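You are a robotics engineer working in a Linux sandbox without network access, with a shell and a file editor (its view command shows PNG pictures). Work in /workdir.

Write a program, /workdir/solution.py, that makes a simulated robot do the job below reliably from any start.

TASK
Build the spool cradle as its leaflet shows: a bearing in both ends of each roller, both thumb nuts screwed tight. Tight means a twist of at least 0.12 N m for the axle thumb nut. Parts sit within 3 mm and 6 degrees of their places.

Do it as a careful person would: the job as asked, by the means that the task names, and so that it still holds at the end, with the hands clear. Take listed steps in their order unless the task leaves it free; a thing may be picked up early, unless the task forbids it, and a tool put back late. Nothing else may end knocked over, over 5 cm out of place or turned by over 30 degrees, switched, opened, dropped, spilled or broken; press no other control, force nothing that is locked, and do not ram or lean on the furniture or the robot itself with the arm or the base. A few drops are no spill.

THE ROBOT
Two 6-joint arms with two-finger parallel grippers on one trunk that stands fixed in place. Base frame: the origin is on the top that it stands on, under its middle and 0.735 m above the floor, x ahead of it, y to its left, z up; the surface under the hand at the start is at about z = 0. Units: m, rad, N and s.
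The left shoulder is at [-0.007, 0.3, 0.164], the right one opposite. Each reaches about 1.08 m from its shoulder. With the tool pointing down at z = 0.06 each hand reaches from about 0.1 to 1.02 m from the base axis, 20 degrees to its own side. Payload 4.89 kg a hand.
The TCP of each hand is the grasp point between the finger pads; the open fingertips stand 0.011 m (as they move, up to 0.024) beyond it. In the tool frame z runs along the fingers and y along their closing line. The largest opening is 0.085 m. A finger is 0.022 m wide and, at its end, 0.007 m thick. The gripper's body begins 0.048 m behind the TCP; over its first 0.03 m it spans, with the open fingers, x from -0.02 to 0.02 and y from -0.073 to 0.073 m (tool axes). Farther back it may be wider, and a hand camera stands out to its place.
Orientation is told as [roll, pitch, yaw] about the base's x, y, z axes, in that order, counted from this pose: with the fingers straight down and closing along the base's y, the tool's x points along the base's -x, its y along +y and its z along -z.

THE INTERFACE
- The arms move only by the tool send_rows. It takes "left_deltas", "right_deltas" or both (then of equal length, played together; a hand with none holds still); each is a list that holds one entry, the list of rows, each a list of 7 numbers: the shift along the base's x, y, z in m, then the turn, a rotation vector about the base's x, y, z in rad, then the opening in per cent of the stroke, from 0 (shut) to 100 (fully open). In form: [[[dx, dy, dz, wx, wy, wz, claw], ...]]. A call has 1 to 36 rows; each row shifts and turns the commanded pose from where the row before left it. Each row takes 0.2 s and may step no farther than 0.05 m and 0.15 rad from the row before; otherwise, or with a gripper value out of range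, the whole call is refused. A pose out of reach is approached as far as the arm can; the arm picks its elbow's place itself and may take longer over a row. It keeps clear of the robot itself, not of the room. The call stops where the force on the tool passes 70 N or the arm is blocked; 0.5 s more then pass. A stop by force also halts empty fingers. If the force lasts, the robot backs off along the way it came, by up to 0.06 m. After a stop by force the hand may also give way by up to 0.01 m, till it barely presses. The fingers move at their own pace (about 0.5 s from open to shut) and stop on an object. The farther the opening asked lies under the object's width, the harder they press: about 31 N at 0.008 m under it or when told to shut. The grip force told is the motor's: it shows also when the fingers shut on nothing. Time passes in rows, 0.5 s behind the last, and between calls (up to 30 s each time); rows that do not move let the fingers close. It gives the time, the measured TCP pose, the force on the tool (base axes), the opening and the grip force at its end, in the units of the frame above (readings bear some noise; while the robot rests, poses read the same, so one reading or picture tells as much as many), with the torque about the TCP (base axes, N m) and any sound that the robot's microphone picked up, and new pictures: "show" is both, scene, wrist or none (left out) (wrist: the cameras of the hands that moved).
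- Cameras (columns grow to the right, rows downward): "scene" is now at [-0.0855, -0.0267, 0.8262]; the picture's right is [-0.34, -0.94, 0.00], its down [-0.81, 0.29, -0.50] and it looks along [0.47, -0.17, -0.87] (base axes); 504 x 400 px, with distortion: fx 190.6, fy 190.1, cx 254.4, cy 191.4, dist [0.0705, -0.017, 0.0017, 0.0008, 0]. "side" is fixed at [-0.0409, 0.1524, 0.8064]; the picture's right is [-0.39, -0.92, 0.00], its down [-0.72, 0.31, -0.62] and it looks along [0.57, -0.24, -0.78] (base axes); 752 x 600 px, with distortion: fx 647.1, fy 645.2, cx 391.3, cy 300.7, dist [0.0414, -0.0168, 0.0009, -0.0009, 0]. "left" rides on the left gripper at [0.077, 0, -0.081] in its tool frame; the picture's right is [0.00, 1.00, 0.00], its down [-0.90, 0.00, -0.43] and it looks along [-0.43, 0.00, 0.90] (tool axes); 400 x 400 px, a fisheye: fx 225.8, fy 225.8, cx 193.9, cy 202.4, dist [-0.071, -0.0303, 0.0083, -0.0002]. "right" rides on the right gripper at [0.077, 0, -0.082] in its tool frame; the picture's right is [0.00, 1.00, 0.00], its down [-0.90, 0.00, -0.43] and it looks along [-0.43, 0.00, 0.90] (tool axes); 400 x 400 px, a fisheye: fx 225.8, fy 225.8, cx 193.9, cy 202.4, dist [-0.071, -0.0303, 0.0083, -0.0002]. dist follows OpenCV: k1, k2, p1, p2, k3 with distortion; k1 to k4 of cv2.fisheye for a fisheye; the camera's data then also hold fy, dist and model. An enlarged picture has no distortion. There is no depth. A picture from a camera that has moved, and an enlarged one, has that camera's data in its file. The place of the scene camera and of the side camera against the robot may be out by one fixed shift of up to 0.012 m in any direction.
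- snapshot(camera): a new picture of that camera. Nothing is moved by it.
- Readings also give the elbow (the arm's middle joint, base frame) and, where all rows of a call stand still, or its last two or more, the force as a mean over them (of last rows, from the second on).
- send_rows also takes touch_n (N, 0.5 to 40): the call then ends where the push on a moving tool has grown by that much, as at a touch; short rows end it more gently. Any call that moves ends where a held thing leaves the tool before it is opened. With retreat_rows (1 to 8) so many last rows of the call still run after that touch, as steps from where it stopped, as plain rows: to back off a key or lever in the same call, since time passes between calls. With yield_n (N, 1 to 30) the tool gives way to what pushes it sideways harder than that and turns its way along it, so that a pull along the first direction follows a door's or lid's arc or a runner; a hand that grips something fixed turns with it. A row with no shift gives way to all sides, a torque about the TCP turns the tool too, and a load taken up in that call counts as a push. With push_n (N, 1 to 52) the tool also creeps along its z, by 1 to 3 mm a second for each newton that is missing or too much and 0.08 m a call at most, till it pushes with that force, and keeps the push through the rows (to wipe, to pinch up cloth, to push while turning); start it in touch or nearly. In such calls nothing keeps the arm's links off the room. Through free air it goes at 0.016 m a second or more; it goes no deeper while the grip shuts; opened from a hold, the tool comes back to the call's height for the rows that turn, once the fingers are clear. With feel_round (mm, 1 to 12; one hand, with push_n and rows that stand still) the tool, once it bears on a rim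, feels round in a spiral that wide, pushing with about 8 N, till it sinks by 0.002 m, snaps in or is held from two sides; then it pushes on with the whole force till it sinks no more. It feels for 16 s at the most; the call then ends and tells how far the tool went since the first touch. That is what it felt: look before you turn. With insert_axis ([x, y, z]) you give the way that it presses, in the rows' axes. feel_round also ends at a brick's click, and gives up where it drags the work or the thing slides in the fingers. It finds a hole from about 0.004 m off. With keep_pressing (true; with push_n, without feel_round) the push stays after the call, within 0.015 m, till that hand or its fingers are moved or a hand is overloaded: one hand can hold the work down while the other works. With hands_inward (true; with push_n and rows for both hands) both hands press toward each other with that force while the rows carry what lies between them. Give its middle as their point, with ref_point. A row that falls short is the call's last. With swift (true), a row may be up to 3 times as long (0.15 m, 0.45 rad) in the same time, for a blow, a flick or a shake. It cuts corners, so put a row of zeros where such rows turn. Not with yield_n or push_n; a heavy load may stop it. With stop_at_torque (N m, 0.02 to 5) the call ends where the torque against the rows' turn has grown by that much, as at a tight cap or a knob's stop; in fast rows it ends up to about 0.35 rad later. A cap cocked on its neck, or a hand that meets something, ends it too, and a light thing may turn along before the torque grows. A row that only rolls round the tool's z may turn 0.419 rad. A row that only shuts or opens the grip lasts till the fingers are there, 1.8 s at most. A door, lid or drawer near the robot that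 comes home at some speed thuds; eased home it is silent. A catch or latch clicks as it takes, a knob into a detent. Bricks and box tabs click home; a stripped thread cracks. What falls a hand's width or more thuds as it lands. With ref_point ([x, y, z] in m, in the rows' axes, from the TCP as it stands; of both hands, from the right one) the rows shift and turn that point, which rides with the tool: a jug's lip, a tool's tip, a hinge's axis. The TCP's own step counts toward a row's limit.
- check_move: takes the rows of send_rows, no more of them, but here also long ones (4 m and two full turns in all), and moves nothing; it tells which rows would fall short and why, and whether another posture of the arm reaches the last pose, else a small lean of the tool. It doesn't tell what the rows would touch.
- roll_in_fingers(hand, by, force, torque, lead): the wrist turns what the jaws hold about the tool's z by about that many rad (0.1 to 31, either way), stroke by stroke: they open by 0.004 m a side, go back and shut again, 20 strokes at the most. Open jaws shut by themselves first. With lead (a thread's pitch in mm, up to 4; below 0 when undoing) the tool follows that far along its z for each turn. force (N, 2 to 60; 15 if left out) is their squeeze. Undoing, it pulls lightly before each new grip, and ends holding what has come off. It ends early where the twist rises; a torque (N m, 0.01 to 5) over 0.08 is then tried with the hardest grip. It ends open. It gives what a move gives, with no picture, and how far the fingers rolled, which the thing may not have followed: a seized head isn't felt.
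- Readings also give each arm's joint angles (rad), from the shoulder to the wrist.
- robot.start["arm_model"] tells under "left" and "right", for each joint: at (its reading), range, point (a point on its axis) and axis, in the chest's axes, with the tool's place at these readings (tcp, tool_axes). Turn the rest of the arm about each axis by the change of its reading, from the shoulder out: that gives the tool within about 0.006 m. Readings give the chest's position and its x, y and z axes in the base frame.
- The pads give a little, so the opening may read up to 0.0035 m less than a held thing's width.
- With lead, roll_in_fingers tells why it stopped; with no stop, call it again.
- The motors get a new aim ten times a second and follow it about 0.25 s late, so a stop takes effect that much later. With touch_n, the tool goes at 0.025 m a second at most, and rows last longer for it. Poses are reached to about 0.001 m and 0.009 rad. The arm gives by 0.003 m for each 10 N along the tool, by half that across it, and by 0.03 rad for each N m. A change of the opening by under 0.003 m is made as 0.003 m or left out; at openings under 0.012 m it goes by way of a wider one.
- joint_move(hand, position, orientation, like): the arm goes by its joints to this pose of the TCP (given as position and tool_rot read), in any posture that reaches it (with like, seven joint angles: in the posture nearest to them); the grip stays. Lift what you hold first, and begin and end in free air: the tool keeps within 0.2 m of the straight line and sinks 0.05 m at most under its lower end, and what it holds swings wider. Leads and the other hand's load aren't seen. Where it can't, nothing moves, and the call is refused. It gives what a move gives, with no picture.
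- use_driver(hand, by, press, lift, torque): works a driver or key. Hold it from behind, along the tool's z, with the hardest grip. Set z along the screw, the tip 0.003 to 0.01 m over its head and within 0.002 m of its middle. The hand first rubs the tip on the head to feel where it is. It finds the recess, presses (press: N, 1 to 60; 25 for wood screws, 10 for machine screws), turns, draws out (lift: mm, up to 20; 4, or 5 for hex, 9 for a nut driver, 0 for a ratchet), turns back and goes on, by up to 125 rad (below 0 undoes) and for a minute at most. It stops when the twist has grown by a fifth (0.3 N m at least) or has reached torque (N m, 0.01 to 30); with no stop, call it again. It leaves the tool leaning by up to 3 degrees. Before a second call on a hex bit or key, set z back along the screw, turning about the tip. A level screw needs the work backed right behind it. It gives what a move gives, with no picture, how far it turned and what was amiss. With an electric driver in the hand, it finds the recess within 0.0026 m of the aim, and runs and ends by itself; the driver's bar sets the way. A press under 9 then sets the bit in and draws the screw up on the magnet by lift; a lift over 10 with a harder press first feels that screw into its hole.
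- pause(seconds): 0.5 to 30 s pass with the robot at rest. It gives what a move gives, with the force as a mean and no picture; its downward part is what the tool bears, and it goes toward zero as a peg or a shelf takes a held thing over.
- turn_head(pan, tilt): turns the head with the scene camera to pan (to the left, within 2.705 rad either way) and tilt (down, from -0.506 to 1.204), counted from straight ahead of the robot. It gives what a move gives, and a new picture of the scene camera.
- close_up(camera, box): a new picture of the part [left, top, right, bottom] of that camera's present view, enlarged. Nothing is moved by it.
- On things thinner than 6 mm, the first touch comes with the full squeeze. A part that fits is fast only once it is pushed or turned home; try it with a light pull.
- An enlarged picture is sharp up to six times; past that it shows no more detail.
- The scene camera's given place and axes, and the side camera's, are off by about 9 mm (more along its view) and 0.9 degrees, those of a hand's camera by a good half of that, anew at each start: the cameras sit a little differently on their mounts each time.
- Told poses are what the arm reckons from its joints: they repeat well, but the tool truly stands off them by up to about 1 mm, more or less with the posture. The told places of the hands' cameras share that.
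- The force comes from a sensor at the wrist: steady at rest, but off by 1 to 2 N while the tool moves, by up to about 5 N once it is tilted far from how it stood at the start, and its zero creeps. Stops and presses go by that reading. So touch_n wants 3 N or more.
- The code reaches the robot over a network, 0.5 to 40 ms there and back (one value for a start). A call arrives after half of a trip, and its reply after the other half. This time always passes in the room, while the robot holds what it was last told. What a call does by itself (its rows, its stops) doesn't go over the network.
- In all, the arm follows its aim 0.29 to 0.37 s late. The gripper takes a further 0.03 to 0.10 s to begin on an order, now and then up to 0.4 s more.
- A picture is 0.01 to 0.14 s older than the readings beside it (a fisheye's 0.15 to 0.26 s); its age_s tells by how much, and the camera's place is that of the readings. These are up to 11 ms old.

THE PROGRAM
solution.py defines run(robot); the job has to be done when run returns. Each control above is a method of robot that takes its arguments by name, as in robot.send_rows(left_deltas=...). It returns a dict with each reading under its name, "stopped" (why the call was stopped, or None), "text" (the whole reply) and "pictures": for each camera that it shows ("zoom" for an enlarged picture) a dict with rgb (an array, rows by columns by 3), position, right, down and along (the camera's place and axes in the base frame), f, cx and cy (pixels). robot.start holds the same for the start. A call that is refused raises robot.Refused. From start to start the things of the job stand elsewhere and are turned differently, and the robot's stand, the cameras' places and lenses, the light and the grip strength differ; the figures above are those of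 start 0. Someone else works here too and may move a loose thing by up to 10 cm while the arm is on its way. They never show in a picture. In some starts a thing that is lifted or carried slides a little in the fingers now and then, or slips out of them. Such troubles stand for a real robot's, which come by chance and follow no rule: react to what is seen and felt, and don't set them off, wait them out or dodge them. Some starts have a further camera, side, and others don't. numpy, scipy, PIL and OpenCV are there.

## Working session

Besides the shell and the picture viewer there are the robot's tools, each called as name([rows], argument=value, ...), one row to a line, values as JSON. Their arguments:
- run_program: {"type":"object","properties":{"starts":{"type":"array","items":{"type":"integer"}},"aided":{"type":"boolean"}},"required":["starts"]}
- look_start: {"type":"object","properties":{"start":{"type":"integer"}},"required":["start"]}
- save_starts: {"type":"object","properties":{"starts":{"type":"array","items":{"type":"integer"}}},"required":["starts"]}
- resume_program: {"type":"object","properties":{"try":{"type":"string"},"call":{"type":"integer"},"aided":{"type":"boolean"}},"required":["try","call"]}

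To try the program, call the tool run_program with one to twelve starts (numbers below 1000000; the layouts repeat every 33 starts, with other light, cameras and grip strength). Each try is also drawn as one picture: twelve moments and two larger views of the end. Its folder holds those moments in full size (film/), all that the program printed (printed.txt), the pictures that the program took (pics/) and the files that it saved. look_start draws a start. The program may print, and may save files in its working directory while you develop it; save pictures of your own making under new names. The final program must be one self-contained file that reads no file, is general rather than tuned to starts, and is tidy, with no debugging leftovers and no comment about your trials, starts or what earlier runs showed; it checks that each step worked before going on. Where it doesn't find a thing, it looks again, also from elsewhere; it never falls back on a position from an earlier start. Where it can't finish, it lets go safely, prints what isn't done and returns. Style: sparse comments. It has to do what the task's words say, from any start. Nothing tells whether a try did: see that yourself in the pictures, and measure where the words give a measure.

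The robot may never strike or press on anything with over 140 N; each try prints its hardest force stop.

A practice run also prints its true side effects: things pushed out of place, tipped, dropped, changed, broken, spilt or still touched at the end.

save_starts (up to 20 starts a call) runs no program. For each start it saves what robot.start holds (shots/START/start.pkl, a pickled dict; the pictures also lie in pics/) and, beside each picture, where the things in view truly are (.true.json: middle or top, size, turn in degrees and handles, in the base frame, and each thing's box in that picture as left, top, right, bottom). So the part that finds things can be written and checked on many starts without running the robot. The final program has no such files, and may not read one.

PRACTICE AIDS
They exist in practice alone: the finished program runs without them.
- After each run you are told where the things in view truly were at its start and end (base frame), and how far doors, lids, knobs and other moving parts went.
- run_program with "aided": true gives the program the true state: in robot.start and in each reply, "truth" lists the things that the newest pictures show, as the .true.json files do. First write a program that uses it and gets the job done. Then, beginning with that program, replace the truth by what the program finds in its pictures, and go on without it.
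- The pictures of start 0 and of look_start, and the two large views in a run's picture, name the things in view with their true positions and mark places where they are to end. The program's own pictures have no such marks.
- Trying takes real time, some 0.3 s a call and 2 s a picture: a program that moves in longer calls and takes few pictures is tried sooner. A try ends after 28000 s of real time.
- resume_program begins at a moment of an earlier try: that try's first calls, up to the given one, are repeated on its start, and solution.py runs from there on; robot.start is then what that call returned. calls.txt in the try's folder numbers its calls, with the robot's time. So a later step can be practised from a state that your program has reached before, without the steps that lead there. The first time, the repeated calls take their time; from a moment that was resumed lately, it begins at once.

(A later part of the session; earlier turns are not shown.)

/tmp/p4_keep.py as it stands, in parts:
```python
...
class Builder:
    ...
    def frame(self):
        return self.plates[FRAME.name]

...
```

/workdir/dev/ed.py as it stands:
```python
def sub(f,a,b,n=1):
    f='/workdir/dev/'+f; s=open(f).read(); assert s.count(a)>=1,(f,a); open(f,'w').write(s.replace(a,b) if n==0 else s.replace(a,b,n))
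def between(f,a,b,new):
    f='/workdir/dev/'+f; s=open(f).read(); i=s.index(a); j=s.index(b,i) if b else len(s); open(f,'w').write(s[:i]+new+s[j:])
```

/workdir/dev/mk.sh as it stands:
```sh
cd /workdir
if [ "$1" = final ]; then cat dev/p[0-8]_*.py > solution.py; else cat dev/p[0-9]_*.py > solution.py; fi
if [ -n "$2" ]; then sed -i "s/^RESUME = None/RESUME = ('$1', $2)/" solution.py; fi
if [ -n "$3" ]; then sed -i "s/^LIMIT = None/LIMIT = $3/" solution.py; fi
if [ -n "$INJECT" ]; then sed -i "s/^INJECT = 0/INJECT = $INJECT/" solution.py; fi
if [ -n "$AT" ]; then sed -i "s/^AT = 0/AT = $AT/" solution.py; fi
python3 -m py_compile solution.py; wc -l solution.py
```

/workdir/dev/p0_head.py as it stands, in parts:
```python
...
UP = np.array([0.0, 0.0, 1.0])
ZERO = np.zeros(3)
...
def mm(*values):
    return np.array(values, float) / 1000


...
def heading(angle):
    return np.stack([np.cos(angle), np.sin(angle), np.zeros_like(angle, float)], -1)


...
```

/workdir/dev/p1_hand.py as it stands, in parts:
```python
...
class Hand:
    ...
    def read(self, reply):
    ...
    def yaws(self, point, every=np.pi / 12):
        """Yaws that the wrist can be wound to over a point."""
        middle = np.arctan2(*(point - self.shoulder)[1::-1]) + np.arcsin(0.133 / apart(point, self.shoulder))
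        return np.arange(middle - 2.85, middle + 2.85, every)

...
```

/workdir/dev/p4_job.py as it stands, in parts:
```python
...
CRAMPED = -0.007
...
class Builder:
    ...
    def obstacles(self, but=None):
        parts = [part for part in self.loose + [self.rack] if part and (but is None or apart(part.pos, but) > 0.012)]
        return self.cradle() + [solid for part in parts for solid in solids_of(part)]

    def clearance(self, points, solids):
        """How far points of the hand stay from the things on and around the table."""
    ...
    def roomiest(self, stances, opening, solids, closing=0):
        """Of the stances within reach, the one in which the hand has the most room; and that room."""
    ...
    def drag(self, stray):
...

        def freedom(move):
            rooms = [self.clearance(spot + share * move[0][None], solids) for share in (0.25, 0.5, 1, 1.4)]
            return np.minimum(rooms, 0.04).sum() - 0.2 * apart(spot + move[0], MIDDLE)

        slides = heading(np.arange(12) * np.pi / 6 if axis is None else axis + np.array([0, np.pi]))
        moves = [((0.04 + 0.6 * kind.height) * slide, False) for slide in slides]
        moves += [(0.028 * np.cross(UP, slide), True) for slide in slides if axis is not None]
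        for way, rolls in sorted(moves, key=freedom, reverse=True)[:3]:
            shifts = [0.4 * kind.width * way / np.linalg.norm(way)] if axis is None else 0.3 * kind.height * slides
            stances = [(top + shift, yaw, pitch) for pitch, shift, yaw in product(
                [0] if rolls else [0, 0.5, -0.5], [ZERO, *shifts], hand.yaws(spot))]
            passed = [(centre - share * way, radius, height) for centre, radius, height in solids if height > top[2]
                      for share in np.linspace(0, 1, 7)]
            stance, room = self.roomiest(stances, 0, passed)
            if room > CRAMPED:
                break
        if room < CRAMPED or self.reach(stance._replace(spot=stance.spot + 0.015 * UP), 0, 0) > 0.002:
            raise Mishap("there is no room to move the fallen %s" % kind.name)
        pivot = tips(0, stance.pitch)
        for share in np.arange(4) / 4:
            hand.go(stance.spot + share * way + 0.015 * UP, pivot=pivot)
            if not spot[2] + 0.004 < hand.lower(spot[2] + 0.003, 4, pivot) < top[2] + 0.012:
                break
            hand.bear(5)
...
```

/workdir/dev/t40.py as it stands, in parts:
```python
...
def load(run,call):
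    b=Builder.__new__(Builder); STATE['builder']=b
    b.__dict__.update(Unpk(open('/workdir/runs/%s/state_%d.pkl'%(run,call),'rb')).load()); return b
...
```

```bash
cd /workdir; grep -E "suspects|see_stray|  stray|recognise|!!|>> |muster" runs/063_start202/log.txt | cut -c1-200 | head -70
```

```text
[46] >> recover brace bar [ 15. -15.   8.] 2
[46] >> put_down
[60]      fit 1 recognise moved [-0.1 -0.2  0. ] [0. 0. 0.] support 0.00 
[62]      fit 2 recognise moved [-0.  -0.1  0. ] [0. 0. 0.] support 0.88 
[68]    muster brace bar [ 15. -15.   8.] -> False 
[68]    suspects brace bar [6] [21] -> [12] 
[71]    see_stray brace bar [168. 126.   0.] -> [(brace bar [170.8 133.8   0. ] 1.5666), 0.4809] 
[75]      fit 6 recognise moved [0.2 0.  0. ] [0. 0. 0.] support 0.17 
[75]    see_stray brace bar [234.  42.   0.] -> [(brace bar [240.4  38.3   0. ] 2.2075), 0.3189] 
[78]    see_stray brace bar [624.  40.   0.] -> [(brace bar [628.2  42.1   0. ] 0.3086), 0.3124] 
[80]    see_stray brace bar [152. 108.   0.] -> [(brace bar [157.7  97.8   0. ] 1.5666), 0.4194] 
[82]    see_stray brace bar [540.  48.   0.] -> [(brace bar [544.2  47.2   0. ] 0.0712), 0.2569] 
[86]      fit 7 recognise moved [0.4 0.1 0. ] [0. 0. 0.] support 0.17 
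[86]    see_stray brace bar [650.  22.   5.] -> [(brace bar [656.4  21.9   5. ] 0.3086), 0.3984] 
[89]    see_stray brace bar [650.  -6.   5.] -> [(brace bar [644.9  -9.    5. ] 1.0919), 0.3980] 
[91]    see_stray brace bar [526.  46.   0.] -> [(brace bar [533.1  46.6   0. ] 0.0712), 0.2413] 
[93]    see_stray brace bar [ 528. -208.    0.] -> [(brace bar [ 538.  -203.8    0. ] 2.8721), 0.4649] 
[95]    see_stray brace bar [ 484. -182.    0.] -> [(brace bar [ 489.7 -178.5    0. ] 2.6110), 0.3481] 
[97]    see_stray brace bar [594.  40.   0.] -> [(brace bar [588.2  28.4   0. ] 2.7297), 0.3181] 
[99]    see_stray brace bar [ 690. -100.    0.] -> [(brace bar [ 687.8 -100.1    0. ] 0.3086), 0.2664] 
[99]    stray brace bar [6] -> None 
[99] >> mount brace bar [ 15. -15.   8.]
[101]      fit 8 recognise moved [-0.1 -0.1  0. ] [0. 0. 0.] support 0.89 
[104]      fit 9 recognise moved [-0.1 -0.2  0. ] [0. 0. 0.] support 0.95 
[118] >> mount brace bar [-15. -15.   8.]
[118] !! no brace bar is to be seen pos [ 562.8 -190.8  151.4] aim [ 562.4 -190.8  151.7] F [ 0.1  0.1 -0.1] open 20.3 
[118] >> recover brace bar [-15. -15.   8.] 1
[118] >> put_down
[133]      fit 14 recognise moved [ 0.1 -0.1  0. ] [0. 0. 0.] support 0.00 
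[135]      fit 15 recognise moved [-0.1 -0.1  0. ] [0. 0. 0.] support 0.16 
[141]    muster brace bar [-15. -15.   8.] -> False 
[141]    suspects brace bar [6] [21] -> [12] 
[144]    see_stray brace bar [ 310. -252.    0.] -> [(brace bar [ 302.7 -263.6    0. ] 1.5666), 0.2810] 
[146]    see_stray brace bar [ 578. -202.    8.] -> [(brace bar [ 566.4 -211.4    8. ] 2.8484), 0.4232] 
[148]    see_stray brace bar [ 550. -210.    0.] -> [(brace bar [ 558.6 -209.4    0. ] 2.8721), 0.4749] 
[150]    see_stray brace bar [ 168. -274.    0.] -> [(brace bar [ 170.8 -284.9    0. ] 1.5666), 0.4712] 
[152]    see_stray brace bar [ 528. -206.    0.] -> [(brace bar [ 539.4 -203.2    0. ] 2.8721), 0.4413] 
[156]      fit 19 recognise moved [0.2 0.1 0. ] [0. 0. 0.] support 0.22 
[156]    see_stray brace bar [656. -20.   5.] -> [(brace bar [644.4  -8.6   5. ] 1.0919), 0.3938] 
[161]      fit 20 recognise moved [ 0.4 -0.2  0. ] [0. 0. 0.] support 0.12 
[161]    see_stray brace bar [652.  -4.   5.] -> [(brace bar [653.4   7.4   5. ] 1.0919), 0.4147] 
[164]    see_stray brace bar [ 538. -232.    0.] -> [(brace bar [ 534.3 -236.4    0. ] 0.5934), 0.2773] 
[166]    see_stray brace bar [ 476. -174.    0.] -> [(brace bar [ 486.  -182.7    0. ] 2.4686), 0.3458] 
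[168]    see_stray brace bar [ 168. -236.    0.] -> [(brace bar [ 170.1 -241.8    0. ] 1.5666), 0.4614] 
[170]    see_stray brace bar [ 468. -216.    0.] -> [(brace bar [ 478.  -227.6    0. ] 1.1393), 0.2638] 
[172]    see_stray brace bar [ 236. -232.    0.] -> [(brace bar [ 244.6 -229.9    0. ] 3.0382), 0.1561] 
[172]    stray brace bar [6] -> None 
[172] >> mount brace bar [-15. -15.   8.]
[172] !! no brace bar is to be seen pos [ 236.  -155.6  153.2] aim [ 236. -155.  153.] F [0.4 0.2 0.4] open 59.9 
[172] >> recover brace bar [-15. -15.   8.] 2
[172] >> put_down
[187]      fit 22 recognise moved [-0.1  0.4  0. ] [0. 0. 0.] support 0.00 
[189]      fit 23 recognise moved [-0.2  0.   0. ] [0. 0. 0.] support 0.22 
[195]    muster brace bar [-15. -15.   8.] -> False 
[195]    suspects brace bar [6] [21] -> [10] 
[198]    see_stray brace bar [ 578. -200.    8.] -> [(brace bar [ 567.1 -211.6    8. ] 2.8484), 0.4032] 
[200]    see_stray brace bar [376.  64.   0.] -> [(brace bar [387.4  75.4   0. ] 0.6409), 0.1594] 
[202]    see_stray brace bar [234. 128.   0.] -> [(brace bar [243.3 130.8   0. ] 0.0000), 0.2422] 
[204]    see_stray brace bar [ 534. -226.    0.] -> [(brace bar [ 535.4 -237.6    0. ] 0.6646), 0.2677] 
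[206]    see_stray brace bar [ 172. -216.    0.] -> [(brace bar [ 170.5 -222.6    0. ] 1.5666), 0.4523] 
[208]    see_stray brace bar [168.  84.   0.] -> [(brace bar [170.1  90.4   0. ] 1.5666), 0.4317] 
[210]    see_stray brace bar [ 566. -218.    0.] -> [(brace bar [ 558.7 -209.4    0. ] 2.8721), 0.4913] 
[212]    see_stray brace bar [ 470. -222.    0.] -> [(brace bar [ 480.7 -232.9    0. ] 0.9495), 0.2603] 
[216]      fit 27 recognise moved [0.4 0.2 0. ] [0. 0. 0.] support 0.18 
[216]    see_stray brace bar [636. -22.   5.] -> [(brace bar [639.5 -26.4   5. ] 0.2848), 0.3896] 
[219]    see_stray brace bar [ 176. -244.    0.] -> [(brace bar [ 170.2 -247.7    0. ] 1.5666), 0.4585] 
[219]    stray brace bar [6] -> None 
[219] >> mount brace bar [-15. -15.   8.]
[219] !! no brace bar is to be seen pos [ 175.5 -166.8  152.9] aim [ 176. -167.  153.] F [ 0.2 -0.4  0.7] open 59.6 
[219] >> recover brace bar [-15. -15.   8.] 3
```

```bash
cd /workdir; cat dev/t40.py | head -50; grep -E "stray |roomiest|!!|>> |TRUTH" runs/062_start200/log.txt | cut -c1-420 | head -30
```

```text
import sys; sys.path.insert(0,'/workdir/dev')
import os; os.chdir('/tmp')
src=''.join(open('/workdir/dev/'+f).read() for f in ('p0_head.py','p1_hand.py','p2_see.py','p3_kit.py','p4_job.py','p9_debug.py'))
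exec(src)
STATE['robot']=None
def load(run,call):
    b=Builder.__new__(Builder); STATE['builder']=b
    b.__dict__.update(Unpk(open('/workdir/runs/%s/state_%d.pkl'%(run,call),'rb')).load()); return b
if __name__=='__main__':
    b=load('048_start139',148); spot=mm(387.9,-172.9,8); top=spot+0.007*UP
    print('in frame',b.frame.rot.inv().apply(spot-b.frame.pos)*1e3)
    solids=[s for s in b.obstacles(but=spot) if s[2]>0.011]
    for a in np.arange(12)*np.pi/6:
        way=0.044*heading(a)
        rooms=[b.clearance(spot+s*way[None],solids) for s in (.25,.5,1,1.4)]
        passed=[(c-s*way,r,h) for c,r,h in solids if h>top[2] for s in np.linspace(0,1,7)]
        print('%4.0f'%np.degrees(a),np.array(rooms)*1e3,[round(1e3*b.roomiest([(top,y,p) for y in b.hand.yaws(spot)],0,passed)[1],1) for p in (0,.5,.8,-.35,-.6)])
[412] >> recover spacer [-44.  10.  83.] 2
[412] >> put_down
[424]    TRUTH spacer[410 -78   6]/90 spacer[493 -96  87]/0 | frame[ 452 -113   55]/0 bearing[ 407 -110   80]/0 bearing[494 -96  80]/0 bearing[ 407 -110   15]/0 bearing[494 -96  15]/0 roller[ 407 -110   47]/180 spacer[410 -78   6]/90 bar[ 440 -130   54]/0 roller[494 -96  47]/0 spacer[493 -96  87]/0 bar[ 469 -125   54]/0 cheek[422   9   4]/0 nut[318 -25   7]/0 nut[339  25   7]/0 rack[ 598 -106   11]/0 leaflet[ 522 -38
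[432]    see_stray spacer [414. -92.   8.] -> [(spacer [410.2 -79.8   8. ] 0.9000), 0.7866] 
[434]    see_stray spacer [ 454. -126.    8.] -> [(spacer [ 465.3 -138.2    8. ] 2.5200), 0.3430] 
[436]    see_stray spacer [490. -80.  83.] -> [(spacer [495.4 -92.2  83. ] 1.6200), 0.8908] 
[438]    see_stray spacer [ 408. -126.   83.] -> [(spacer [ 405.9 -115.5   83. ] 1.8000), 0.8428] 
[440]    see_stray spacer [426. -74.   0.] -> [(spacer [423.  -86.2   0. ] 1.8000), 0.5868] 
[442]    see_stray spacer [402. -86.   0.] -> [(spacer [410.  -78.9   0. ] 1.0800), 0.9238] 
[442]    stray spacer [6] -> (spacer [410.  -78.9   0. ] 1.0800) 
[442] >> retrieve (spacer [410.  -78.9   0. ] 1.0800)
[442]    roomiest [[413.3 -72.7   1.5], 1.0800, 0.8000] room -13.5
[442]    roomiest [[413.3 -72.7   1.5], -2.0616, 0] room -13.3
[442]    roomiest [[413.3 -72.7   1.5], 1.0800, 0.4000] room -13.6
[442]    roomiest [[410.  -78.9   1.5], -0.4908, 0] room -45.5
[442] >> drag (spacer [410.  -78.9   0. ] 1.0800)
[442]    roomiest [[411.1 -76.8  14. ], -1.7563, 0] room -14.6
[442]    roomiest [[411.1 -76.8  14. ], -2.0181, 0] room -23.6
[442]    roomiest [[411.1 -76.8  14. ], 1.3853, 0.5000] room -10.0
[442] !! there is no room to move the fallen spacer pos [402.7  -9.2 153.1] aim [402.  -9. 153.] F [ 0.1 -0.7  0.3] open 60.3 
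[442] >> recover spacer [-44.  10.  83.] 1
[442] >> put_down
[455]    TRUTH spacer[410 -78   6]/90 spacer[493 -96  87]/0 | frame[ 452 -113   55]/0 bearing[ 407 -110   80]/0 bearing[494 -96  80]/0 bearing[ 407 -110   15]/0 bearing[494 -96  15]/0 roller[ 407 -110   47]/180 spacer[410 -78   6]/90 bar[ 440 -130   54]/0 roller[494 -96  47]/0 spacer[493 -96  87]/0 bar[ 469 -125   54]/0 cheek[422   9   4]/0 nut[318 -25   7]/0 nut[339  25   7]/0 rack[ 598 -106   11]/0 leaflet[ 522 -38
[463]    see_stray spacer [ 408. -126.   83.] -> [(spacer [ 406.7 -113.8   83. ] 0.1800), 0.8506] 
[465]    see_stray spacer [414. -92.   8.] -> [(spacer [410.2 -79.8   8. ] 1.0800), 0.7945] 
[467]    see_stray spacer [496. -78.  83.] -> [(spacer [500.6 -86.   83. ] 2.5200), 0.8389] 
[469]    see_stray spacer [ 454. -124.    8.] -> [(spacer [ 463.6 -136.2    8. ] 2.5200), 0.3650] 
[471]    see_stray spacer [478. -88.  83.] -> [(spacer [489.3 -94.3  83. ] 3.0600), 0.8729] 
[473]    see_stray spacer [ 384. -110.    0.] -> [(spacer [ 394.5 -109.6    0. ] 1.4400), 0.7874] 
[475]    see_stray spacer [ 494. -118.    8.] -> [(spacer [ 491.  -108.4    8. ] 2.7000), 0.7243] 
```

```bash
cd /workdir; cat > dev/t42.py <<'E'
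import sys; sys.path.insert(0,'/workdir/dev')
exec(open('/workdir/dev/t40.py').read().split("if __name__")[0])
b=load('057_start200',399); spot=mm(410,-78.9,0); top=spot+0.014*UP; axis=1.08
print('in frame',b.frame.rot.inv().apply(spot-b.frame.pos)*1e3)
solids=[s for s in b.obstacles(but=spot) if s[2]>0.003]
for a in axis+np.arange(4)*np.pi/2:
    way=(0.045 if abs(np.cos(a-axis))>.5 else 0.028)*heading(a)
    rooms=[b.clearance(spot+s*way[None],solids) for s in (.25,.5,1,1.4)]
    passed=[(c-s*way,r,h) for c,r,h in solids if h>top[2] for s in np.linspace(0,1,7)]
    print('%4.0f'%np.degrees(a),np.array(rooms)*1e3,[round(1e3*b.roomiest([(top,y,p) for y in b.hand.yaws(spot)],0,passed)[1],1) for p in (0,.5,.65,.8,-.5,-.65,-.8)])
print(np.degrees(b.hand.yaws(spot)[[0,-1]]), b.leaflet[0], [(p.kind.name,p.pos*1e3) for p in b.loose])
E
python3 dev/t42.py
```

```text
in frame [-35.6  40.7   0. ]
  62 [ 9.4 -4.7 -8.  -8. ] [np.float64(-21.3), np.float64(-16.9), np.float64(-11.8), np.float64(-5.5), np.float64(-16.9), np.float64(-11.8), np.float64(-5.5)]
 152 [16.1 20.4 27.4 34.5] [np.float64(-21.3), np.float64(-16.9), np.float64(-11.8), np.float64(-5.5), np.float64(-16.9), np.float64(-11.8), np.float64(-5.5)]
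 242 [  2.9 -15.1  -2.3   7.5] [np.float64(-51.6), np.float64(-51.6), np.float64(-52.3), np.float64(-51.8), np.float64(-51.6), np.float64(-52.3), np.float64(-51.8)]
 332 [ 7.9  4.6 -8.  -8. ] [np.float64(-30.4), np.float64(-24.8), np.float64(-23.6), np.float64(-17.5), np.float64(-24.8), np.float64(-23.6), np.float64(-17.5)]
[-205.6  109.4] [ 0.5 -0.3  0. ] [('brace bar', array([ 560.6, -147.1,    5. ])), ('brace bar', array([ 600.5, -160. ,    5. ])), ('bearing', array([578.2, -92.9,  11. ])), ('bearing', array([ 618.1, -105.8,   11. ])), ('thumb nut', array([318., -25.,   0.])), ('thumb nut', array([338.,  26.,   0.])), ('spacer', array([529.,  41.,   0.])), ('cheek', array([420.,   8.,   0.]))]
```

```bash
cd /workdir/dev; python3 - <<'E'
from ed import *
between('p4_job.py', "        for way, rolls in sorted(moves", "            passed = [", '''        for (way, rolls), pitches in product(sorted(moves, key=freedom, reverse=True)[:3], ([0], [0, 0.5, 0.8, -0.5])):
            shifts = [0.4 * kind.width * way / np.linalg.norm(way)] if axis is None else 0.3 * kind.height * slides
            stances = [(top + shift, yaw, pitch)
                       for pitch, shift, yaw in product(pitches, [ZERO, *shifts], hand.yaws(spot))]
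''')
sub('p4_job.py', "            if room > CRAMPED:\n                break", "            if room > CRAMPED * any(pitches):\n                break")
E
cd ..; awk 'length>120' dev/p[0-4]_*.py; AT=412 sh dev/mk.sh 057_start200 399 10
```

```text
1624 solution.py
```

resume_program(try="057_start200", call=412, aided=true)

```text
start 200: the program ran to its end; ended at 1440 s after 499 calls; force stops 0; side effects: none; picture: runs/064_start200/film.png
truly, at the start (base frame, m): cradle frame middle [0.449, -0.113, 0.055], turned 10.0 degrees; sealed roller bearing middle [0.633, -0.066, 0.015], turned 162.0 degrees; sealed roller bearing middle [0.593, -0.053, 0.015], turned 162.0 degrees; sealed roller bearing middle [0.62, -0.106, 0.015], turned 162.0 degrees; sealed roller bearing middle [0.58, -0.093, 0.015], turned 162.0 degrees; flanged roller middle [0.174, -0.041, 0.036], turned 10.0 degrees; axle spacer middle [0.529, 0.042, 0.004], turned -58.0 degrees; brace bar middle [0.603, -0.159, 0.051], turned 162.0 degrees; flanged roller middle [0.309, -0.113, 0.036], turned -123.0 degrees; axle spacer middle [0.306, -0.182, 0.004], turned -169.0 degrees; brace bar middle [0.563, -0.147, 0.051], turned 162.0 degrees; cradle cheek middle [0.422, 0.009, 0.004], turned -73.0 degrees; axle thumb nut middle [0.318, -0.025, 0.007], turned -89.0 degrees; axle thumb nut middle [0.339, 0.025, 0.007], turned -11.0 degrees; spool cradle leaflet middle [0.522, -0.384, 0.133], turned -164.0 degrees; bearing rack middle [0.598, -0.106, 0.011], turned 162.0 degrees
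truly, at the end (base frame, m): cradle frame middle [0.452, -0.113, 0.055], turned 10.0 degrees; sealed roller bearing middle [0.407, -0.11, 0.08], turned -169.0 degrees; sealed roller bearing middle [0.494, -0.096, 0.08], turned 169.0 degrees; flanged roller middle [0.407, -0.11, 0.047], turned 61.0 degrees; axle spacer middle [0.408, -0.084, 0.006], turned -28.0 degrees; brace bar middle [0.44, -0.13, 0.054], turned -23.0 degrees; flanged roller middle [0.494, -0.096, 0.047], turned -155.0 degrees; axle spacer middle [0.493, -0.096, 0.087], turned 178.0 degrees; brace bar middle [0.469, -0.125, 0.054], turned 39.0 degrees; cradle cheek middle [0.422, 0.009, 0.004], turned -73.0 degrees; axle thumb nut middle [0.318, -0.025, 0.007], turned -89.0 degrees; axle thumb nut middle [0.339, 0.025, 0.007], turned -11.0 degrees; bearing rack middle [0.598, -0.106, 0.011], turned 162.0 degrees; spool cradle leaflet middle [0.522, -0.384, 0.133], turned -164.0 degrees; bed probe middle [0.826, -0.005, 0.01], turned -180.0 degrees
Stopped: no spacer is to be seen
Not fitted: spacer, cheek, thumb nut, thumb nut
```

```bash
cd /workdir; grep -E "  stray |roomiest|!!|>> (drag|retr)|  m |lower" runs/064_start200/log.txt | cut -c1-200 | head -50; grep TRUTH runs/064_start200/log.txt | cut -c1-80
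```

```text
[428]    lower 0.0860 4 [  0.    0.  -23.7] -> 0.0862 pos [ 407.7 -111.   109.9] aim [ 407.  -110.6  110.2] F [ 0.2 -0.3  0.7] open 10.8 
[442]    stray spacer [6] -> (spacer [410.  -78.9   0. ] 1.0800) 
[442] >> retrieve (spacer [410.  -78.9   0. ] 1.0800)
[442]    roomiest [[410.  -78.9   1.5], 1.0800, 0.8000] room -13.5
[442]    roomiest [[413.3 -72.7   1.5], -2.0616, 0] room -13.2
[442]    roomiest [[413.3 -72.7   1.5], 1.0800, 0.4000] room -13.5
[442]    roomiest [[410.  -78.9   1.5], -0.4908, 0] room -45.5
[442] >> drag (spacer [410.  -78.9   0. ] 1.0800)
[442]    roomiest [[411.1 -76.8  14. ], -1.7563, 0] room -14.6
[442]    roomiest [[411.1 -76.8  14. ], 1.3853, 0.8000] room 0.4
[445]    lower 0.0290 5 [ 10.    0.  -23.7] -> 0.0290 pos [413.2 -67.2  52.7] aim [412.9 -66.9  53.3] F [-1.4 -1.9 -0.5] open 0.0 
[447]    lower 0.0030 4 [ 10.    0.  -23.7] -> 0.0130 pos [413.3 -67.3  36.7] aim [412.9 -66.9  36.7] F [-1.  -2.1  0.5] open 0.0 stopped in row
[448]        m {'step': 0.004, 'rest': 2} pos [413.9 -66.6  36.5] aim [412.7 -66.6  34.4] F [-1.6 -2.4  4.2] open 0.0  T [100. -80.  80.] yaw 1.38 sq 21.3
[449]        m {'step': 0.004, 'rest': 2, 'touch_n': 15} pos [401.  -59.8  34.1] aim [400.4 -60.   34.4] F [-1.4 -2.1 -0.8] open 0.0  T [ 120. -130.   80.] yaw 1.38 sq 24.8
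[452]    lower 0.0030 4 [ 10.    0.  -23.7] -> 0.0088 pos [407.2 -63.7  32.5] aim [406.8 -63.6  32.5] F [-1.2 -1.8 -0.6] open 0.0 stopped in row
[453]        m {'step': 0.004, 'rest': 2} pos [407.2 -63.7  30.5] aim [406.6 -63.3  30.2] F [-1.4 -1.9 -0.4] open 0.0  T [ 140. -120.   80.] yaw 1.38 sq 24.8
[454]        m {'step': 0.004, 'rest': 2, 'touch_n': 15} pos [394.8 -57.3  30.2] aim [394.3 -56.7  30.2] F [-0.8 -1.7 -0.6] open 0.0  T [110. -70.  20.] yaw 1.38 sq 24.9
[457]    lower 0.0030 4 [ 10.    0.  -23.7] -> 0.0031 pos [401.2 -60.3  26.8] aim [400.6 -60.3  26.6] F [-1.3 -1.9 -0.4] open 0.0 
[475]    lower 0.0860 4 [  0.    0.  -23.7] -> 0.0860 pos [ 407.8 -110.6  109.7] aim [ 407.2 -110.3  109.7] F [ 0.3 -0.6  1. ] open 10.8 
[495]    stray spacer [6] -> (spacer [407.2 -83.9   0. ] 1.0800) 
[495] >> retrieve (spacer [407.2 -83.9   0. ] 1.0800)
[495]    roomiest [[410.5 -77.7   1.5], 1.0800, 0.8000] room -12.9
[495]    roomiest [[410.5 -77.7   1.5], -2.0616, 0] room -26.0
[495]    roomiest [[410.5 -77.7   1.5], 1.0800, 0.4000] room -24.1
[495]    roomiest [[407.2 -83.9   1.5], -0.4908, 0] room -52.1
[495] >> drag (spacer [407.2 -83.9   0. ] 1.0800)
[495]    roomiest [[408.4 -81.8  14. ], -1.5038, 0] room -31.3
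[495]    roomiest [[408.4 -81.8  14. ], 1.3760, 0.8000] room -16.2
[495]    roomiest [[408.4 -81.8  14. ], -1.5038, 0] room -31.3
[495]    roomiest [[408.4 -81.8  14. ], 1.3760, 0.8000] room -16.2
[495]    roomiest [[408.4 -81.8  14. ], -1.5038, 0] room -33.0
[495]    roomiest [[408.4 -81.8  14. ], 1.1142, 0.8000] room -26.3
[495] !! there is no room to move the fallen spacer pos [522.3 -26.9 152.9] aim [522. -27. 153.] F [-0.2 -0.4  0.5] open 60.3 
[512]    lower 0.0860 4 [  0.    0.  -23.7] -> 0.0859 pos [ 407.3 -111.4  109.6] aim [ 407.2 -110.8  109.3] F [ 0.3 -0.4  0.8] open 10.8 
[532]    stray spacer [6] -> (spacer [407.2 -83.9   0. ] 1.0800) 
[532] >> retrieve (spacer [407.2 -83.9   0. ] 1.0800)
[532]    roomiest [[410.5 -77.7   1.5], 1.0800, 0.8000] room -12.4
[532]    roomiest [[410.5 -77.7   1.5], -2.0616, 0] room -24.8
[532]    roomiest [[410.5 -77.7   1.5], 1.0800, 0.4000] room -22.9
[532]    roomiest [[407.2 -83.9   1.5], -0.4908, 0] room -52.0
[532] >> drag (spacer [407.2 -83.9   0. ] 1.0800)
[532]    roomiest [[408.4 -81.8  14. ], -1.5038, 0] room -30.0
[532]    roomiest [[408.4 -81.8  14. ], 1.3760, 0.8000] room -14.8
[532]    roomiest [[408.4 -81.8  14. ], -1.5038, 0] room -30.0
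[532]    roomiest [[408.4 -81.8  14. ], 1.3760, 0.8000] room -14.8
[532]    roomiest [[408.4 -81.8  14. ], -1.5038, 0] room -33.0
[532]    roomiest [[408.4 -81.8  14. ], 1.1142, 0.8000] room -26.0
[532] !! there is no room to move the fallen spacer pos [ 422.6 -151.3  153. ] aim [ 422. -151.  153.] F [0.2 0.1 0.5] open 60.1 
[545]    roomiest [[403.  -88.    1.5], -1.5137, 0] room -18.8
[545]    roomiest [[403.  -88.    1.5], 1.6279, 0.6000] room -16.2
[424]    TRUTH spacer[410 -78   6]/90 spacer[493 -96  87]/0 | frame[ 452 -113   
[471]    TRUTH spacer[408 -84   6]/90 spacer[493 -96  87]/0 | frame[ 452 -113   
[508]    TRUTH spacer[408 -84   6]/90 spacer[493 -96  87]/0 | frame[ 452 -113   
[545]    TRUTH spacer[408 -84   6]/90 spacer[493 -96  87]/0 | frame[ 452 -113   
[585]    TRUTH spacer[408 -84   6]/90 spacer[493 -96  87]/0 | frame[ 452 -113   
[618]    TRUTH spacer[408 -84   6]/90 spacer[493 -96  87]/0 | frame[ 452 -113   
[657]    TRUTH spacer[408 -84   6]/90 spacer[493 -96  87]/0 | frame[ 452 -113   
[694]    TRUTH spacer[408 -84   6]/90 spacer[493 -96  87]/0 | frame[ 452 -113   
[731]    TRUTH spacer[408 -84   6]/90 spacer[493 -96  87]/0 | frame[ 452 -113   
[772]    TRUTH spacer[408 -84   6]/90 spacer[493 -96  87]/0 | frame[ 452 -113   
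[809]    TRUTH spacer[408 -84   6]/90 spacer[493 -96  87]/0 | frame[ 452 -113   
[844]    TRUTH spacer[408 -84   6]/90 spacer[493 -96  87]/0 | frame[ 452 -113   
[881]    TRUTH spacer[408 -84   6]/90 spacer[493 -96  87]/0 | frame[ 452 -113   
```

```bash
cd /workdir/dev; python3 - <<'E'
from ed import *
between('p4_job.py', "        for (way, rolls), pitches in product(", "            passed = [", '''        for way, rolls in sorted(moves, key=freedom, reverse=True)[:3]:
            shifts = [0.4 * kind.width * way / np.linalg.norm(way)] if axis is None else 0.3 * kind.height * slides
            stances = [(top + shift, yaw, pitch) for pitch, shift, yaw in product(
                [0] if rolls else [0, 0.5, -0.5], [ZERO, *shifts], hand.yaws(spot))]
''')
sub('p4_job.py', "            if room > CRAMPED * any(pitches):\n                break", "            if room > CRAMPED:\n                break")
E
cd ..; awk 'length>120' dev/p[0-4]_*.py; sh dev/mk.sh final; cat dev/p2_see.py; python3 -m pyflakes solution.py 2>&1 | head; grep -n -i -E "truth|open\(|pickle|debug" solution.py; cp solution.py dev/final_v11.txt
```

```text
1479 solution.py
# ---------------------------------------------------------------- measuring in pictures

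GREY, ORANGE, GREEN, BRASS = np.array([[0.4, 0.4, 0.2], [1, -1, 0], [0, 1, -1], [1, 0, -1]], np.float32)

# Where an edge shows, by how far its normal faces the eye.
ALL, NEAR, FAR, BEYOND = (-2, 2), (0.4, 2), (-2, -0.35), (-2, -0.001)

# The tint falls along the normals, or goes either way at a glossy edge.
Edge = namedtuple("Edge", "points normals tint glossy side")
Fit = namedtuple("Fit", "pos rot support")


def unpainted(rgb):
    """Whether a colour is neither the rack's green nor the plates' orange."""
    red, green, blue = np.moveaxis(rgb, -1, 0)
    return (green < 1.3 * np.maximum(red, blue) + 4) & (red < 1.9 * green + 8)


def ring(radius, z, tint, at=ZERO, glossy=False, side=ALL, hole=False):
    normals = heading(np.linspace(0, 2 * np.pi, 48, endpoint=False))
    return Edge(at + z * UP + radius * normals, -normals if hole else normals, tint, glossy, side)


def plate(length, width, corner, z, tint):
    points, normals = [], []
    for k in range(4):
        half = np.array([length, width] if k % 2 == 0 else [width, length]) / 2 - corner
        side = np.linspace(-half[1], half[1], int(half[1] / 0.0015))
        angles = np.r_[0 * side, np.radians([15, 35, 55, 75])]
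        centres = np.c_[half[0] + 0 * angles, np.r_[side, [half[1]] * 4], z + 0 * angles]
        points.append(spin(k * np.pi / 2).apply(centres + corner * heading(angles)))
        normals.append(heading(angles + k * np.pi / 2))
    return Edge(np.vstack(points), np.vstack(normals), tint, False, BEYOND)


class View:
    """A picture of the hand's camera, placed by the TCP, the camera's told axes and the arm's bearing."""

    def __init__(self, picture, tcp, told, bearing, mount):
        self.picture, self.rgb = picture, picture["rgb"].astype(np.float32)
        self.tcp, self.told, self.bearing = tcp, told, bearing
        self.free = np.zeros(self.rgb.shape[:2], np.uint8)
        self.free[4:-4, 4:-4] = 1
        self.correct(mount)

    def correct(self, mount):
        """The mount holds the camera's place from the TCP, its turn off the told axes, and the arm's tilt."""
        turned = Rot.from_rotvec(spin(self.bearing).apply(flat(mount[6:]))) * self.told
        self.eye = self.tcp + turned.apply(mount[:3])
        self.axes = (turned * Rot.from_rotvec(mount[3:6])).as_matrix()

    def project(self, points):
        lens, ray = self.picture, (points - self.eye) @ self.axes
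        if "dist" in lens:
            off = np.hypot(ray[..., 0], ray[..., 1]) + 1e-12
            angle = np.arctan2(off, ray[..., 2])
            scale = angle * np.polyval([*lens["dist"][3::-1], 1], angle ** 2) / off
        else:
            scale = 1 / ray[..., 2]
        return ray[..., :2] * scale[..., None] * [lens["f"], lens.get("fy", lens["f"])] + [lens["cx"], lens["cy"]]

    def cover(self, corners):
        """Sets aside what a convex body hides."""
        cv2.fillConvexPoly(self.free, cv2.convexHull(self.project(corners).clip(-1e4, 1e4).astype(np.int32)), 0)

    def within(self, pixels):
        columns, rows = np.moveaxis(np.clip(pixels, 0, np.array(self.free.shape[::-1]) - 1).astype(int), -1, 0)
        return self.free[rows, columns] > 0

    def sample(self, pixels):
        return cv2.remap(self.rgb, pixels.astype(np.float32), None, cv2.INTER_LINEAR, borderMode=cv2.BORDER_REPLICATE)

    def colours(self, points):
        return self.sample(self.project(points))

    def shown(self, edge, pos, rot, solids=()):
        """Which of an edge's points this view shows."""
        points = pos + rot.apply(edge.points)
        sight = self.eye - points
        own = rot.inv().apply(sight)
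        facing = (own * edge.normals).sum(1) / np.linalg.norm(own[:, :2], axis=1)
        shown = self.within(self.project(points)) & (facing > edge.side[0]) & (facing < edge.side[1])
        for centre, radius, top in solids:
            nearest = ((centre - points)[:, :2] * sight[:, :2]).sum(1) / (sight[:, :2] ** 2).sum(1)
            share = np.clip(nearest, 0, (top - points[:, 2]) / sight[:, 2])
            gap = np.linalg.norm((points + share[:, None] * sight - centre)[:, :2], axis=1)
            shown &= (gap > radius + 0.0005) | (points[:, 2] > top - 0.002)
        return shown

    def trace(self, edge, pos, rot, reach, solids=()):
        """Finds an edge near where it is expected: model points, pixels, directions, and the count looked for."""
        shown = self.shown(edge, pos, rot, solids)
        if shown.sum() < 5:
            return np.zeros((0, 3)), np.zeros((0, 2)), np.zeros((0, 2)), 0
        own, normals = edge.points[shown], edge.normals[shown]
        points = pos + rot.apply(own)
        pixels = self.project(points)
        along = self.project(points + 1e-4 * rot.apply(np.cross(UP, normals))) - pixels
        along /= np.linalg.norm(along, axis=1)[:, None]
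        across = along[:, ::-1] * [1, -1]
        scale = ((self.project(points + 1e-4 * rot.apply(normals)) - pixels) * across).sum(1) / 1e-4
        across *= np.sign(scale)[:, None]
        span = int(max(4, 2 * reach * np.median(abs(scale)))) + 7
        steps = np.arange(-span, span + 1) / 2
        profile = sum(self.sample((pixels + k * along)[:, None] + across[:, None] * steps[:, None])
                      for k in (-1, 0, 1)) @ edge.tint / 3
        slope = -gaussian_filter1d(profile, 2, axis=1, order=1)
        slope = abs(slope) if edge.glossy else slope
        best = slope[:, 7:-7].argmax(1) + 7
        before, peak, after = (slope[np.arange(len(best)), best + k] for k in (-1, 0, 1))
        offset = steps[best] + 0.25 * (before - after) / np.minimum(before - 2 * peak + after, -1e-6)
        found = (peak >= np.maximum(before, after)) & (peak > max(0.5, 0.3 * np.median(peak)))
        return own[found], (pixels + across * offset[:, None])[found], across[found], len(own)


def misses(view, traced, pos, rot):
    own, pixels, across, _ = traced
    return ((view.project(pos + own @ rot.as_matrix().T) - pixels) * across).sum(1)


def search(views, shape, pos, rot, shifts, span, solids=(), turns=(0,)):
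    """Of these shifts and turns about the vertical, the pose at which a shape's edges show best."""
    score, count = np.zeros((len(turns), len(shifts))), 1
    for view, edge in product(views, shape):
        shown = view.shown(edge, pos, rot, solids)
        count += shown.sum()
        for row, turn in zip(score, turns if shown.any() else ()):
            turned = spin(turn) * rot
            points = pos + turned.apply(edge.points[shown]) + shifts[:, None]
            out = span * turned.apply(edge.normals[shown])
            inner, outer = view.colours(points - out), view.colours(points + out)
            step = (inner - outer) @ edge.tint / ((inner + outer) @ GREY + 20)
            # The mouths of sockets have the outline of a round part, but not its colour.
            own = unpainted(inner) | (edge.tint is ORANGE)
            row += (own * np.tanh(6 * (abs(step) if edge.glossy else step))).sum(1)
    turn, shift = np.unravel_index(score.argmax(), score.shape)
    return Fit(pos + shifts[shift], spin(turns[turn]) * rot, score.max() / count)


def grid(reach, step):
    ticks = np.arange(-reach, reach + step / 2, step)
    return np.array([[x, y, 0.0] for x in ticks for y in ticks])


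def fit(views, shape, pos, rot, free, reaches=(0.001, 0.0005, 0.0004), solids=()):
    """Refines a pose; free holds, as rows, the shifts and turns (own axes) that it may make."""
    def posed(amounts):
        change = amounts @ free
        return pos + rot.apply(change[:3]), rot * Rot.from_rotvec(change[3:])

    def errors(amounts):
        pose = posed(amounts)
        return np.concatenate([misses(view, traced, *pose) for view, traced in seen])

    for reach in reaches:
        seen = [(view, view.trace(edge, pos, rot, reach, solids)) for view in views for edge in shape]
        if sum(len(traced[0]) for _, traced in seen) < 12:
            return Fit(pos, rot, 0.0)
        best = least_squares(errors, np.zeros(len(free)), loss="cauchy", f_scale=max(0.5, 500 * reach), x_scale="jac")
        pos, rot = posed(best.x)
    close = max(1.0, 0.0002 * views[0].picture["f"] / np.linalg.norm(pos - views[0].eye))
    return Fit(pos, rot, (abs(best.fun) < close).sum() / sum(traced[3] for _, traced in seen))


SLIDING, LYING, LOOSE = (np.eye(6)[rows] for rows in ([0, 1], [0, 1, 5], [0, 1, 2, 3, 4]))


class Camera:
    """The camera on a hand."""

    def __init__(self, hand):
        self.hand, self.lens = hand, hand.robot.start["pictures"][hand.side]
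        told = self.axes_of(self.lens)
        self.seat = hand.rot.inv() * told
        self.mount = np.r_[told.inv().apply(self.lens["position"] - hand.pos), np.zeros(5)]

    @staticmethod
    def axes_of(picture):
        return Rot.from_matrix(np.c_[picture["right"], picture["down"], picture["along"]])

    def view(self, picture, told=None):
        told = self.axes_of(picture) if told is None else told
        return View(picture, self.hand.pos, told, -self.hand.joints[0], self.mount)

    def wide(self):
        return self.view(self.hand.robot.snapshot(camera=self.hand.side)["pictures"][self.hand.side])

    def look(self, points, margin):
        """An enlarged picture that holds these points."""
        rim = margin * heading(np.arange(8) * np.pi / 4)
        pixels = self.view(self.lens, self.hand.rot * self.seat).project(np.reshape(points, (-1, 1, 3)) + rim)
        size = np.array(self.lens["rgb"].shape[1::-1])
        low, high = np.clip(pixels.min((0, 1)), 0, size - 40), np.clip(pixels.max((0, 1)), 40, size)
        reply = self.hand.robot.close_up(camera=self.hand.side, box=[*map(float, low), *map(float, high)])
        return self.view(reply["pictures"]["zoom"])

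    def calibrate(self, views, shape, pos, rot):
        """Finds the mount from several views of a shape on the table whose first edge is its outline."""
        def posed(values):
            for view in views:
                view.correct(self.mount + values[:8])
            return pos + flat(values[8:10]), rot * spin(values[10])

        def errors(values):
            pose = posed(values)
            return np.concatenate([misses(view, traced, *pose) for view, traced in seen] + [values * 20])

        seen, values = [], np.zeros(11)
        for view in views:
            near = search([view], shape[:1], pos, rot, grid(0.03, 0.002), 0.002).pos
            alone = fit([view], shape[:1], near, rot, np.eye(6)[[0, 1, 2, 5]], (0.005, 0.002, 0.001))
            seen.append((view, view.trace(shape[0], alone.pos, alone.rot, 0.001)))
        for softness, reach in ((3.0, 0.001), (1.0, 0.0008), (0.5, 0.0005), (0.4, 0.0005)):
            values = least_squares(errors, values, loss="cauchy", f_scale=softness, x_scale="jac").x
            pose = posed(values)
            seen = [(view, view.trace(edge, *pose, reach)) for view in views for edge in shape]
        support = min((abs(misses(view, traced, *pose)) < 1.5).sum() / max(traced[3], 1)
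                      for view, traced in seen[::len(shape)])
        if support > 0.5:
            self.mount = self.mount + values[:8]
        return Fit(*pose, support)
python3.13: No module named pyflakes
```

run_program(starts=[206,207,208])

```text
start 206: the program ran to its end; ended at 1077 s after 559 calls; force stops 0; side effects: none; picture: runs/065_start206/film.png
truly, at the start (base frame, m): cradle frame middle [0.499, -0.093, 0.055], turned 105.0 degrees; sealed roller bearing middle [0.7, -0.062, 0.015], turned 147.0 degrees; sealed roller bearing middle [0.665, -0.039, 0.015], turned 147.0 degrees; sealed roller bearing middle [0.677, -0.097, 0.015], turned 147.0 degrees; sealed roller bearing middle [0.642, -0.074, 0.015], turned 147.0 degrees; flanged roller middle [0.241, -0.126, 0.036], turned -41.0 degrees; axle spacer middle [0.56, 0.055, 0.004], turned 169.0 degrees; brace bar middle [0.647, -0.144, 0.051], turned 147.0 degrees; flanged roller middle [0.207, 0.002, 0.036], turned -98.0 degrees; axle spacer middle [0.483, 0.073, 0.004], turned 143.0 degrees; brace bar middle [0.612, -0.121, 0.051], turned 147.0 degrees; cradle cheek middle [0.37, -0.033, 0.004], turned -104.0 degrees; axle thumb nut middle [0.232, -0.201, 0.007], turned -105.0 degrees; axle thumb nut middle [0.342, 0.106, 0.007], turned -172.0 degrees; spool cradle leaflet middle [0.535, -0.357, 0.133], turned -168.0 degrees; bearing rack middle [0.656, -0.091, 0.011], turned 147.0 degrees
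truly, at the end (base frame, m): cradle frame middle [0.5, -0.094, 0.055], turned 103.0 degrees; sealed roller bearing middle [0.5, -0.139, 0.08], turned 101.0 degrees; sealed roller bearing middle [0.481, -0.053, 0.08], turned 124.0 degrees; sealed roller bearing middle [0.5, -0.139, 0.015], turned -136.0 degrees; sealed roller bearing middle [0.481, -0.054, 0.015], turned 111.0 degrees; flanged roller middle [0.481, -0.053, 0.047], turned -7.0 degrees; axle spacer middle [0.5, -0.139, 0.087], turned 180.0 degrees; brace bar middle [0.518, -0.105, 0.054], turned 159.0 degrees; flanged roller middle [0.5, -0.139, 0.047], turned -119.0 degrees; axle spacer middle [0.48, -0.053, 0.087], turned 169.0 degrees; brace bar middle [0.511, -0.076, 0.054], turned 121.0 degrees; cradle cheek middle [0.5, -0.094, 0.095], turned 103.0 degrees; axle thumb nut middle [0.481, -0.053, 0.107], turned -109.0 degrees; axle thumb nut middle [0.5, -0.139, 0.107], turned -167.0 degrees; spool cradle leaflet middle [0.535, -0.357, 0.133], turned -168.0 degrees; bearing rack middle [0.656, -0.091, 0.011], turned 147.0 degrees
The spool cradle is built.

start 207: the program ran to its end; ended at 1102 s after 590 calls; force stops 0; side effects: none; picture: runs/065_start207/film.png
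truly, at the start (base frame, m): cradle frame middle [0.4, -0.108, 0.055], turned 1.0 degrees; sealed roller bearing middle [0.604, -0.02, 0.015], turned -159.0 degrees; sealed roller bearing middle [0.564, -0.035, 0.015], turned -159.0 degrees; sealed roller bearing middle [0.619, -0.059, 0.015], turned -159.0 degrees; sealed roller bearing middle [0.58, -0.074, 0.015], turned -159.0 degrees; flanged roller middle [0.316, -0.237, 0.036], turned 76.0 degrees; axle spacer middle [0.473, -0.031, 0.004], turned -78.0 degrees; brace bar middle [0.639, -0.111, 0.051], turned -159.0 degrees; flanged roller middle [0.188, -0.23, 0.036], turned -79.0 degrees; axle spacer middle [0.168, 0.04, 0.004], turned 3.0 degrees; brace bar middle [0.6, -0.126, 0.051], turned -159.0 degrees; cradle cheek middle [0.359, 0.004, 0.004], turned -178.0 degrees; axle thumb nut middle [0.492, -0.213, 0.007], turned 44.0 degrees; axle thumb nut middle [0.251, -0.066, 0.007], turned -126.0 degrees; spool cradle leaflet middle [0.501, -0.397, 0.133], turned 178.0 degrees; bearing rack middle [0.602, -0.073, 0.011], turned -159.0 degrees
truly, at the end (base frame, m): cradle frame middle [0.406, -0.104, 0.055], turned 4.0 degrees; sealed roller bearing middle [0.362, -0.097, 0.08], turned -113.0 degrees; sealed roller bearing middle [0.449, -0.091, 0.08], turned -149.0 degrees; sealed roller bearing middle [0.362, -0.097, 0.015], turned -125.0 degrees; sealed roller bearing middle [0.449, -0.091, 0.015], turned -166.0 degrees; flanged roller middle [0.362, -0.097, 0.047], turned 121.0 degrees; axle spacer middle [0.449, -0.091, 0.087], turned 145.0 degrees; brace bar middle [0.392, -0.12, 0.054], turned -67.0 degrees; flanged roller middle [0.449, -0.091, 0.047], turned -110.0 degrees; axle spacer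 middle [0.362, -0.096, 0.087], turned 112.0 degrees; brace bar middle [0.422, -0.118, 0.054], turned -150.0 degrees; cradle cheek middle [0.406, -0.104, 0.095], turned 4.0 degrees; axle thumb nut middle [0.449, -0.091, 0.107], turned 67.0 degrees; axle thumb nut middle [0.362, -0.097, 0.107], turned -113.0 degrees; bearing rack middle [0.602, -0.073, 0.011], turned -159.0 degrees; spool cradle leaflet middle [0.501, -0.397, 0.133], turned 178.0 degrees
The spool cradle is built.

start 208: the program ran to its end; ended at 1182 s after 641 calls; force stops 0; side effects: none; picture: runs/065_start208/film.png
truly, at the start (base frame, m): cradle frame middle [0.379, -0.089, 0.055], turned 0.0 degrees; sealed roller bearing middle [0.629, -0.074, 0.015], turned -166.0 degrees; sealed roller bearing middle [0.588, -0.085, 0.015], turned -166.0 degrees; sealed roller bearing middle [0.639, -0.115, 0.015], turned -166.0 degrees; sealed roller bearing middle [0.599, -0.125, 0.015], turned -166.0 degrees; flanged roller middle [0.418, -0.187, 0.036], turned 93.0 degrees; axle spacer middle [0.598, -0.007, 0.004], turned 141.0 degrees; brace bar middle [0.653, -0.169, 0.051], turned -166.0 degrees; flanged roller middle [0.184, -0.068, 0.036], turned 27.0 degrees; axle spacer middle [0.254, -0.036, 0.004], turned 34.0 degrees; brace bar middle [0.612, -0.18, 0.051], turned -166.0 degrees; cradle cheek middle [0.407, -0.006, 0.004], turned -178.0 degrees; axle thumb nut middle [0.301, -0.156, 0.007], turned -158.0 degrees; axle thumb nut middle [0.307, 0.05, 0.007], turned -92.0 degrees; spool cradle leaflet middle [0.458, -0.419, 0.133], turned -176.0 degrees; bearing rack middle [0.621, -0.127, 0.011], turned -166.0 degrees
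truly, at the end (base frame, m): cradle frame middle [0.382, -0.082, 0.055], turned 6.0 degrees; sealed roller bearing middle [0.337, -0.077, 0.08], turned -167.0 degrees; sealed roller bearing middle [0.424, -0.067, 0.079], turned -153.0 degrees; sealed roller bearing middle [0.337, -0.077, 0.015], turned -168.0 degrees; sealed roller bearing middle [0.424, -0.067, 0.015], turned -151.0 degrees; flanged roller middle [0.424, -0.067, 0.047], turned 61.0 degrees; axle spacer middle [0.337, -0.076, 0.087], turned -172.0 degrees; brace bar middle [0.368, -0.098, 0.054], turned -67.0 degrees; flanged roller middle [0.337, -0.077, 0.047], turned 76.0 degrees; axle spacer middle [0.424, -0.066, 0.087], turned 14.0 degrees; brace bar middle [0.398, -0.095, 0.054], turned -152.0 degrees; cradle cheek middle [0.382, -0.082, 0.095], turned 6.0 degrees; axle thumb nut middle [0.424, -0.067, 0.107], turned -153.0 degrees; axle thumb nut middle [0.337, -0.077, 0.107], turned -81.0 degrees; bearing rack middle [0.621, -0.127, 0.011], turned -166.0 degrees; spool cradle leaflet middle [0.458, -0.419, 0.133], turned -176.0 degrees
The spool cradle is built.
```

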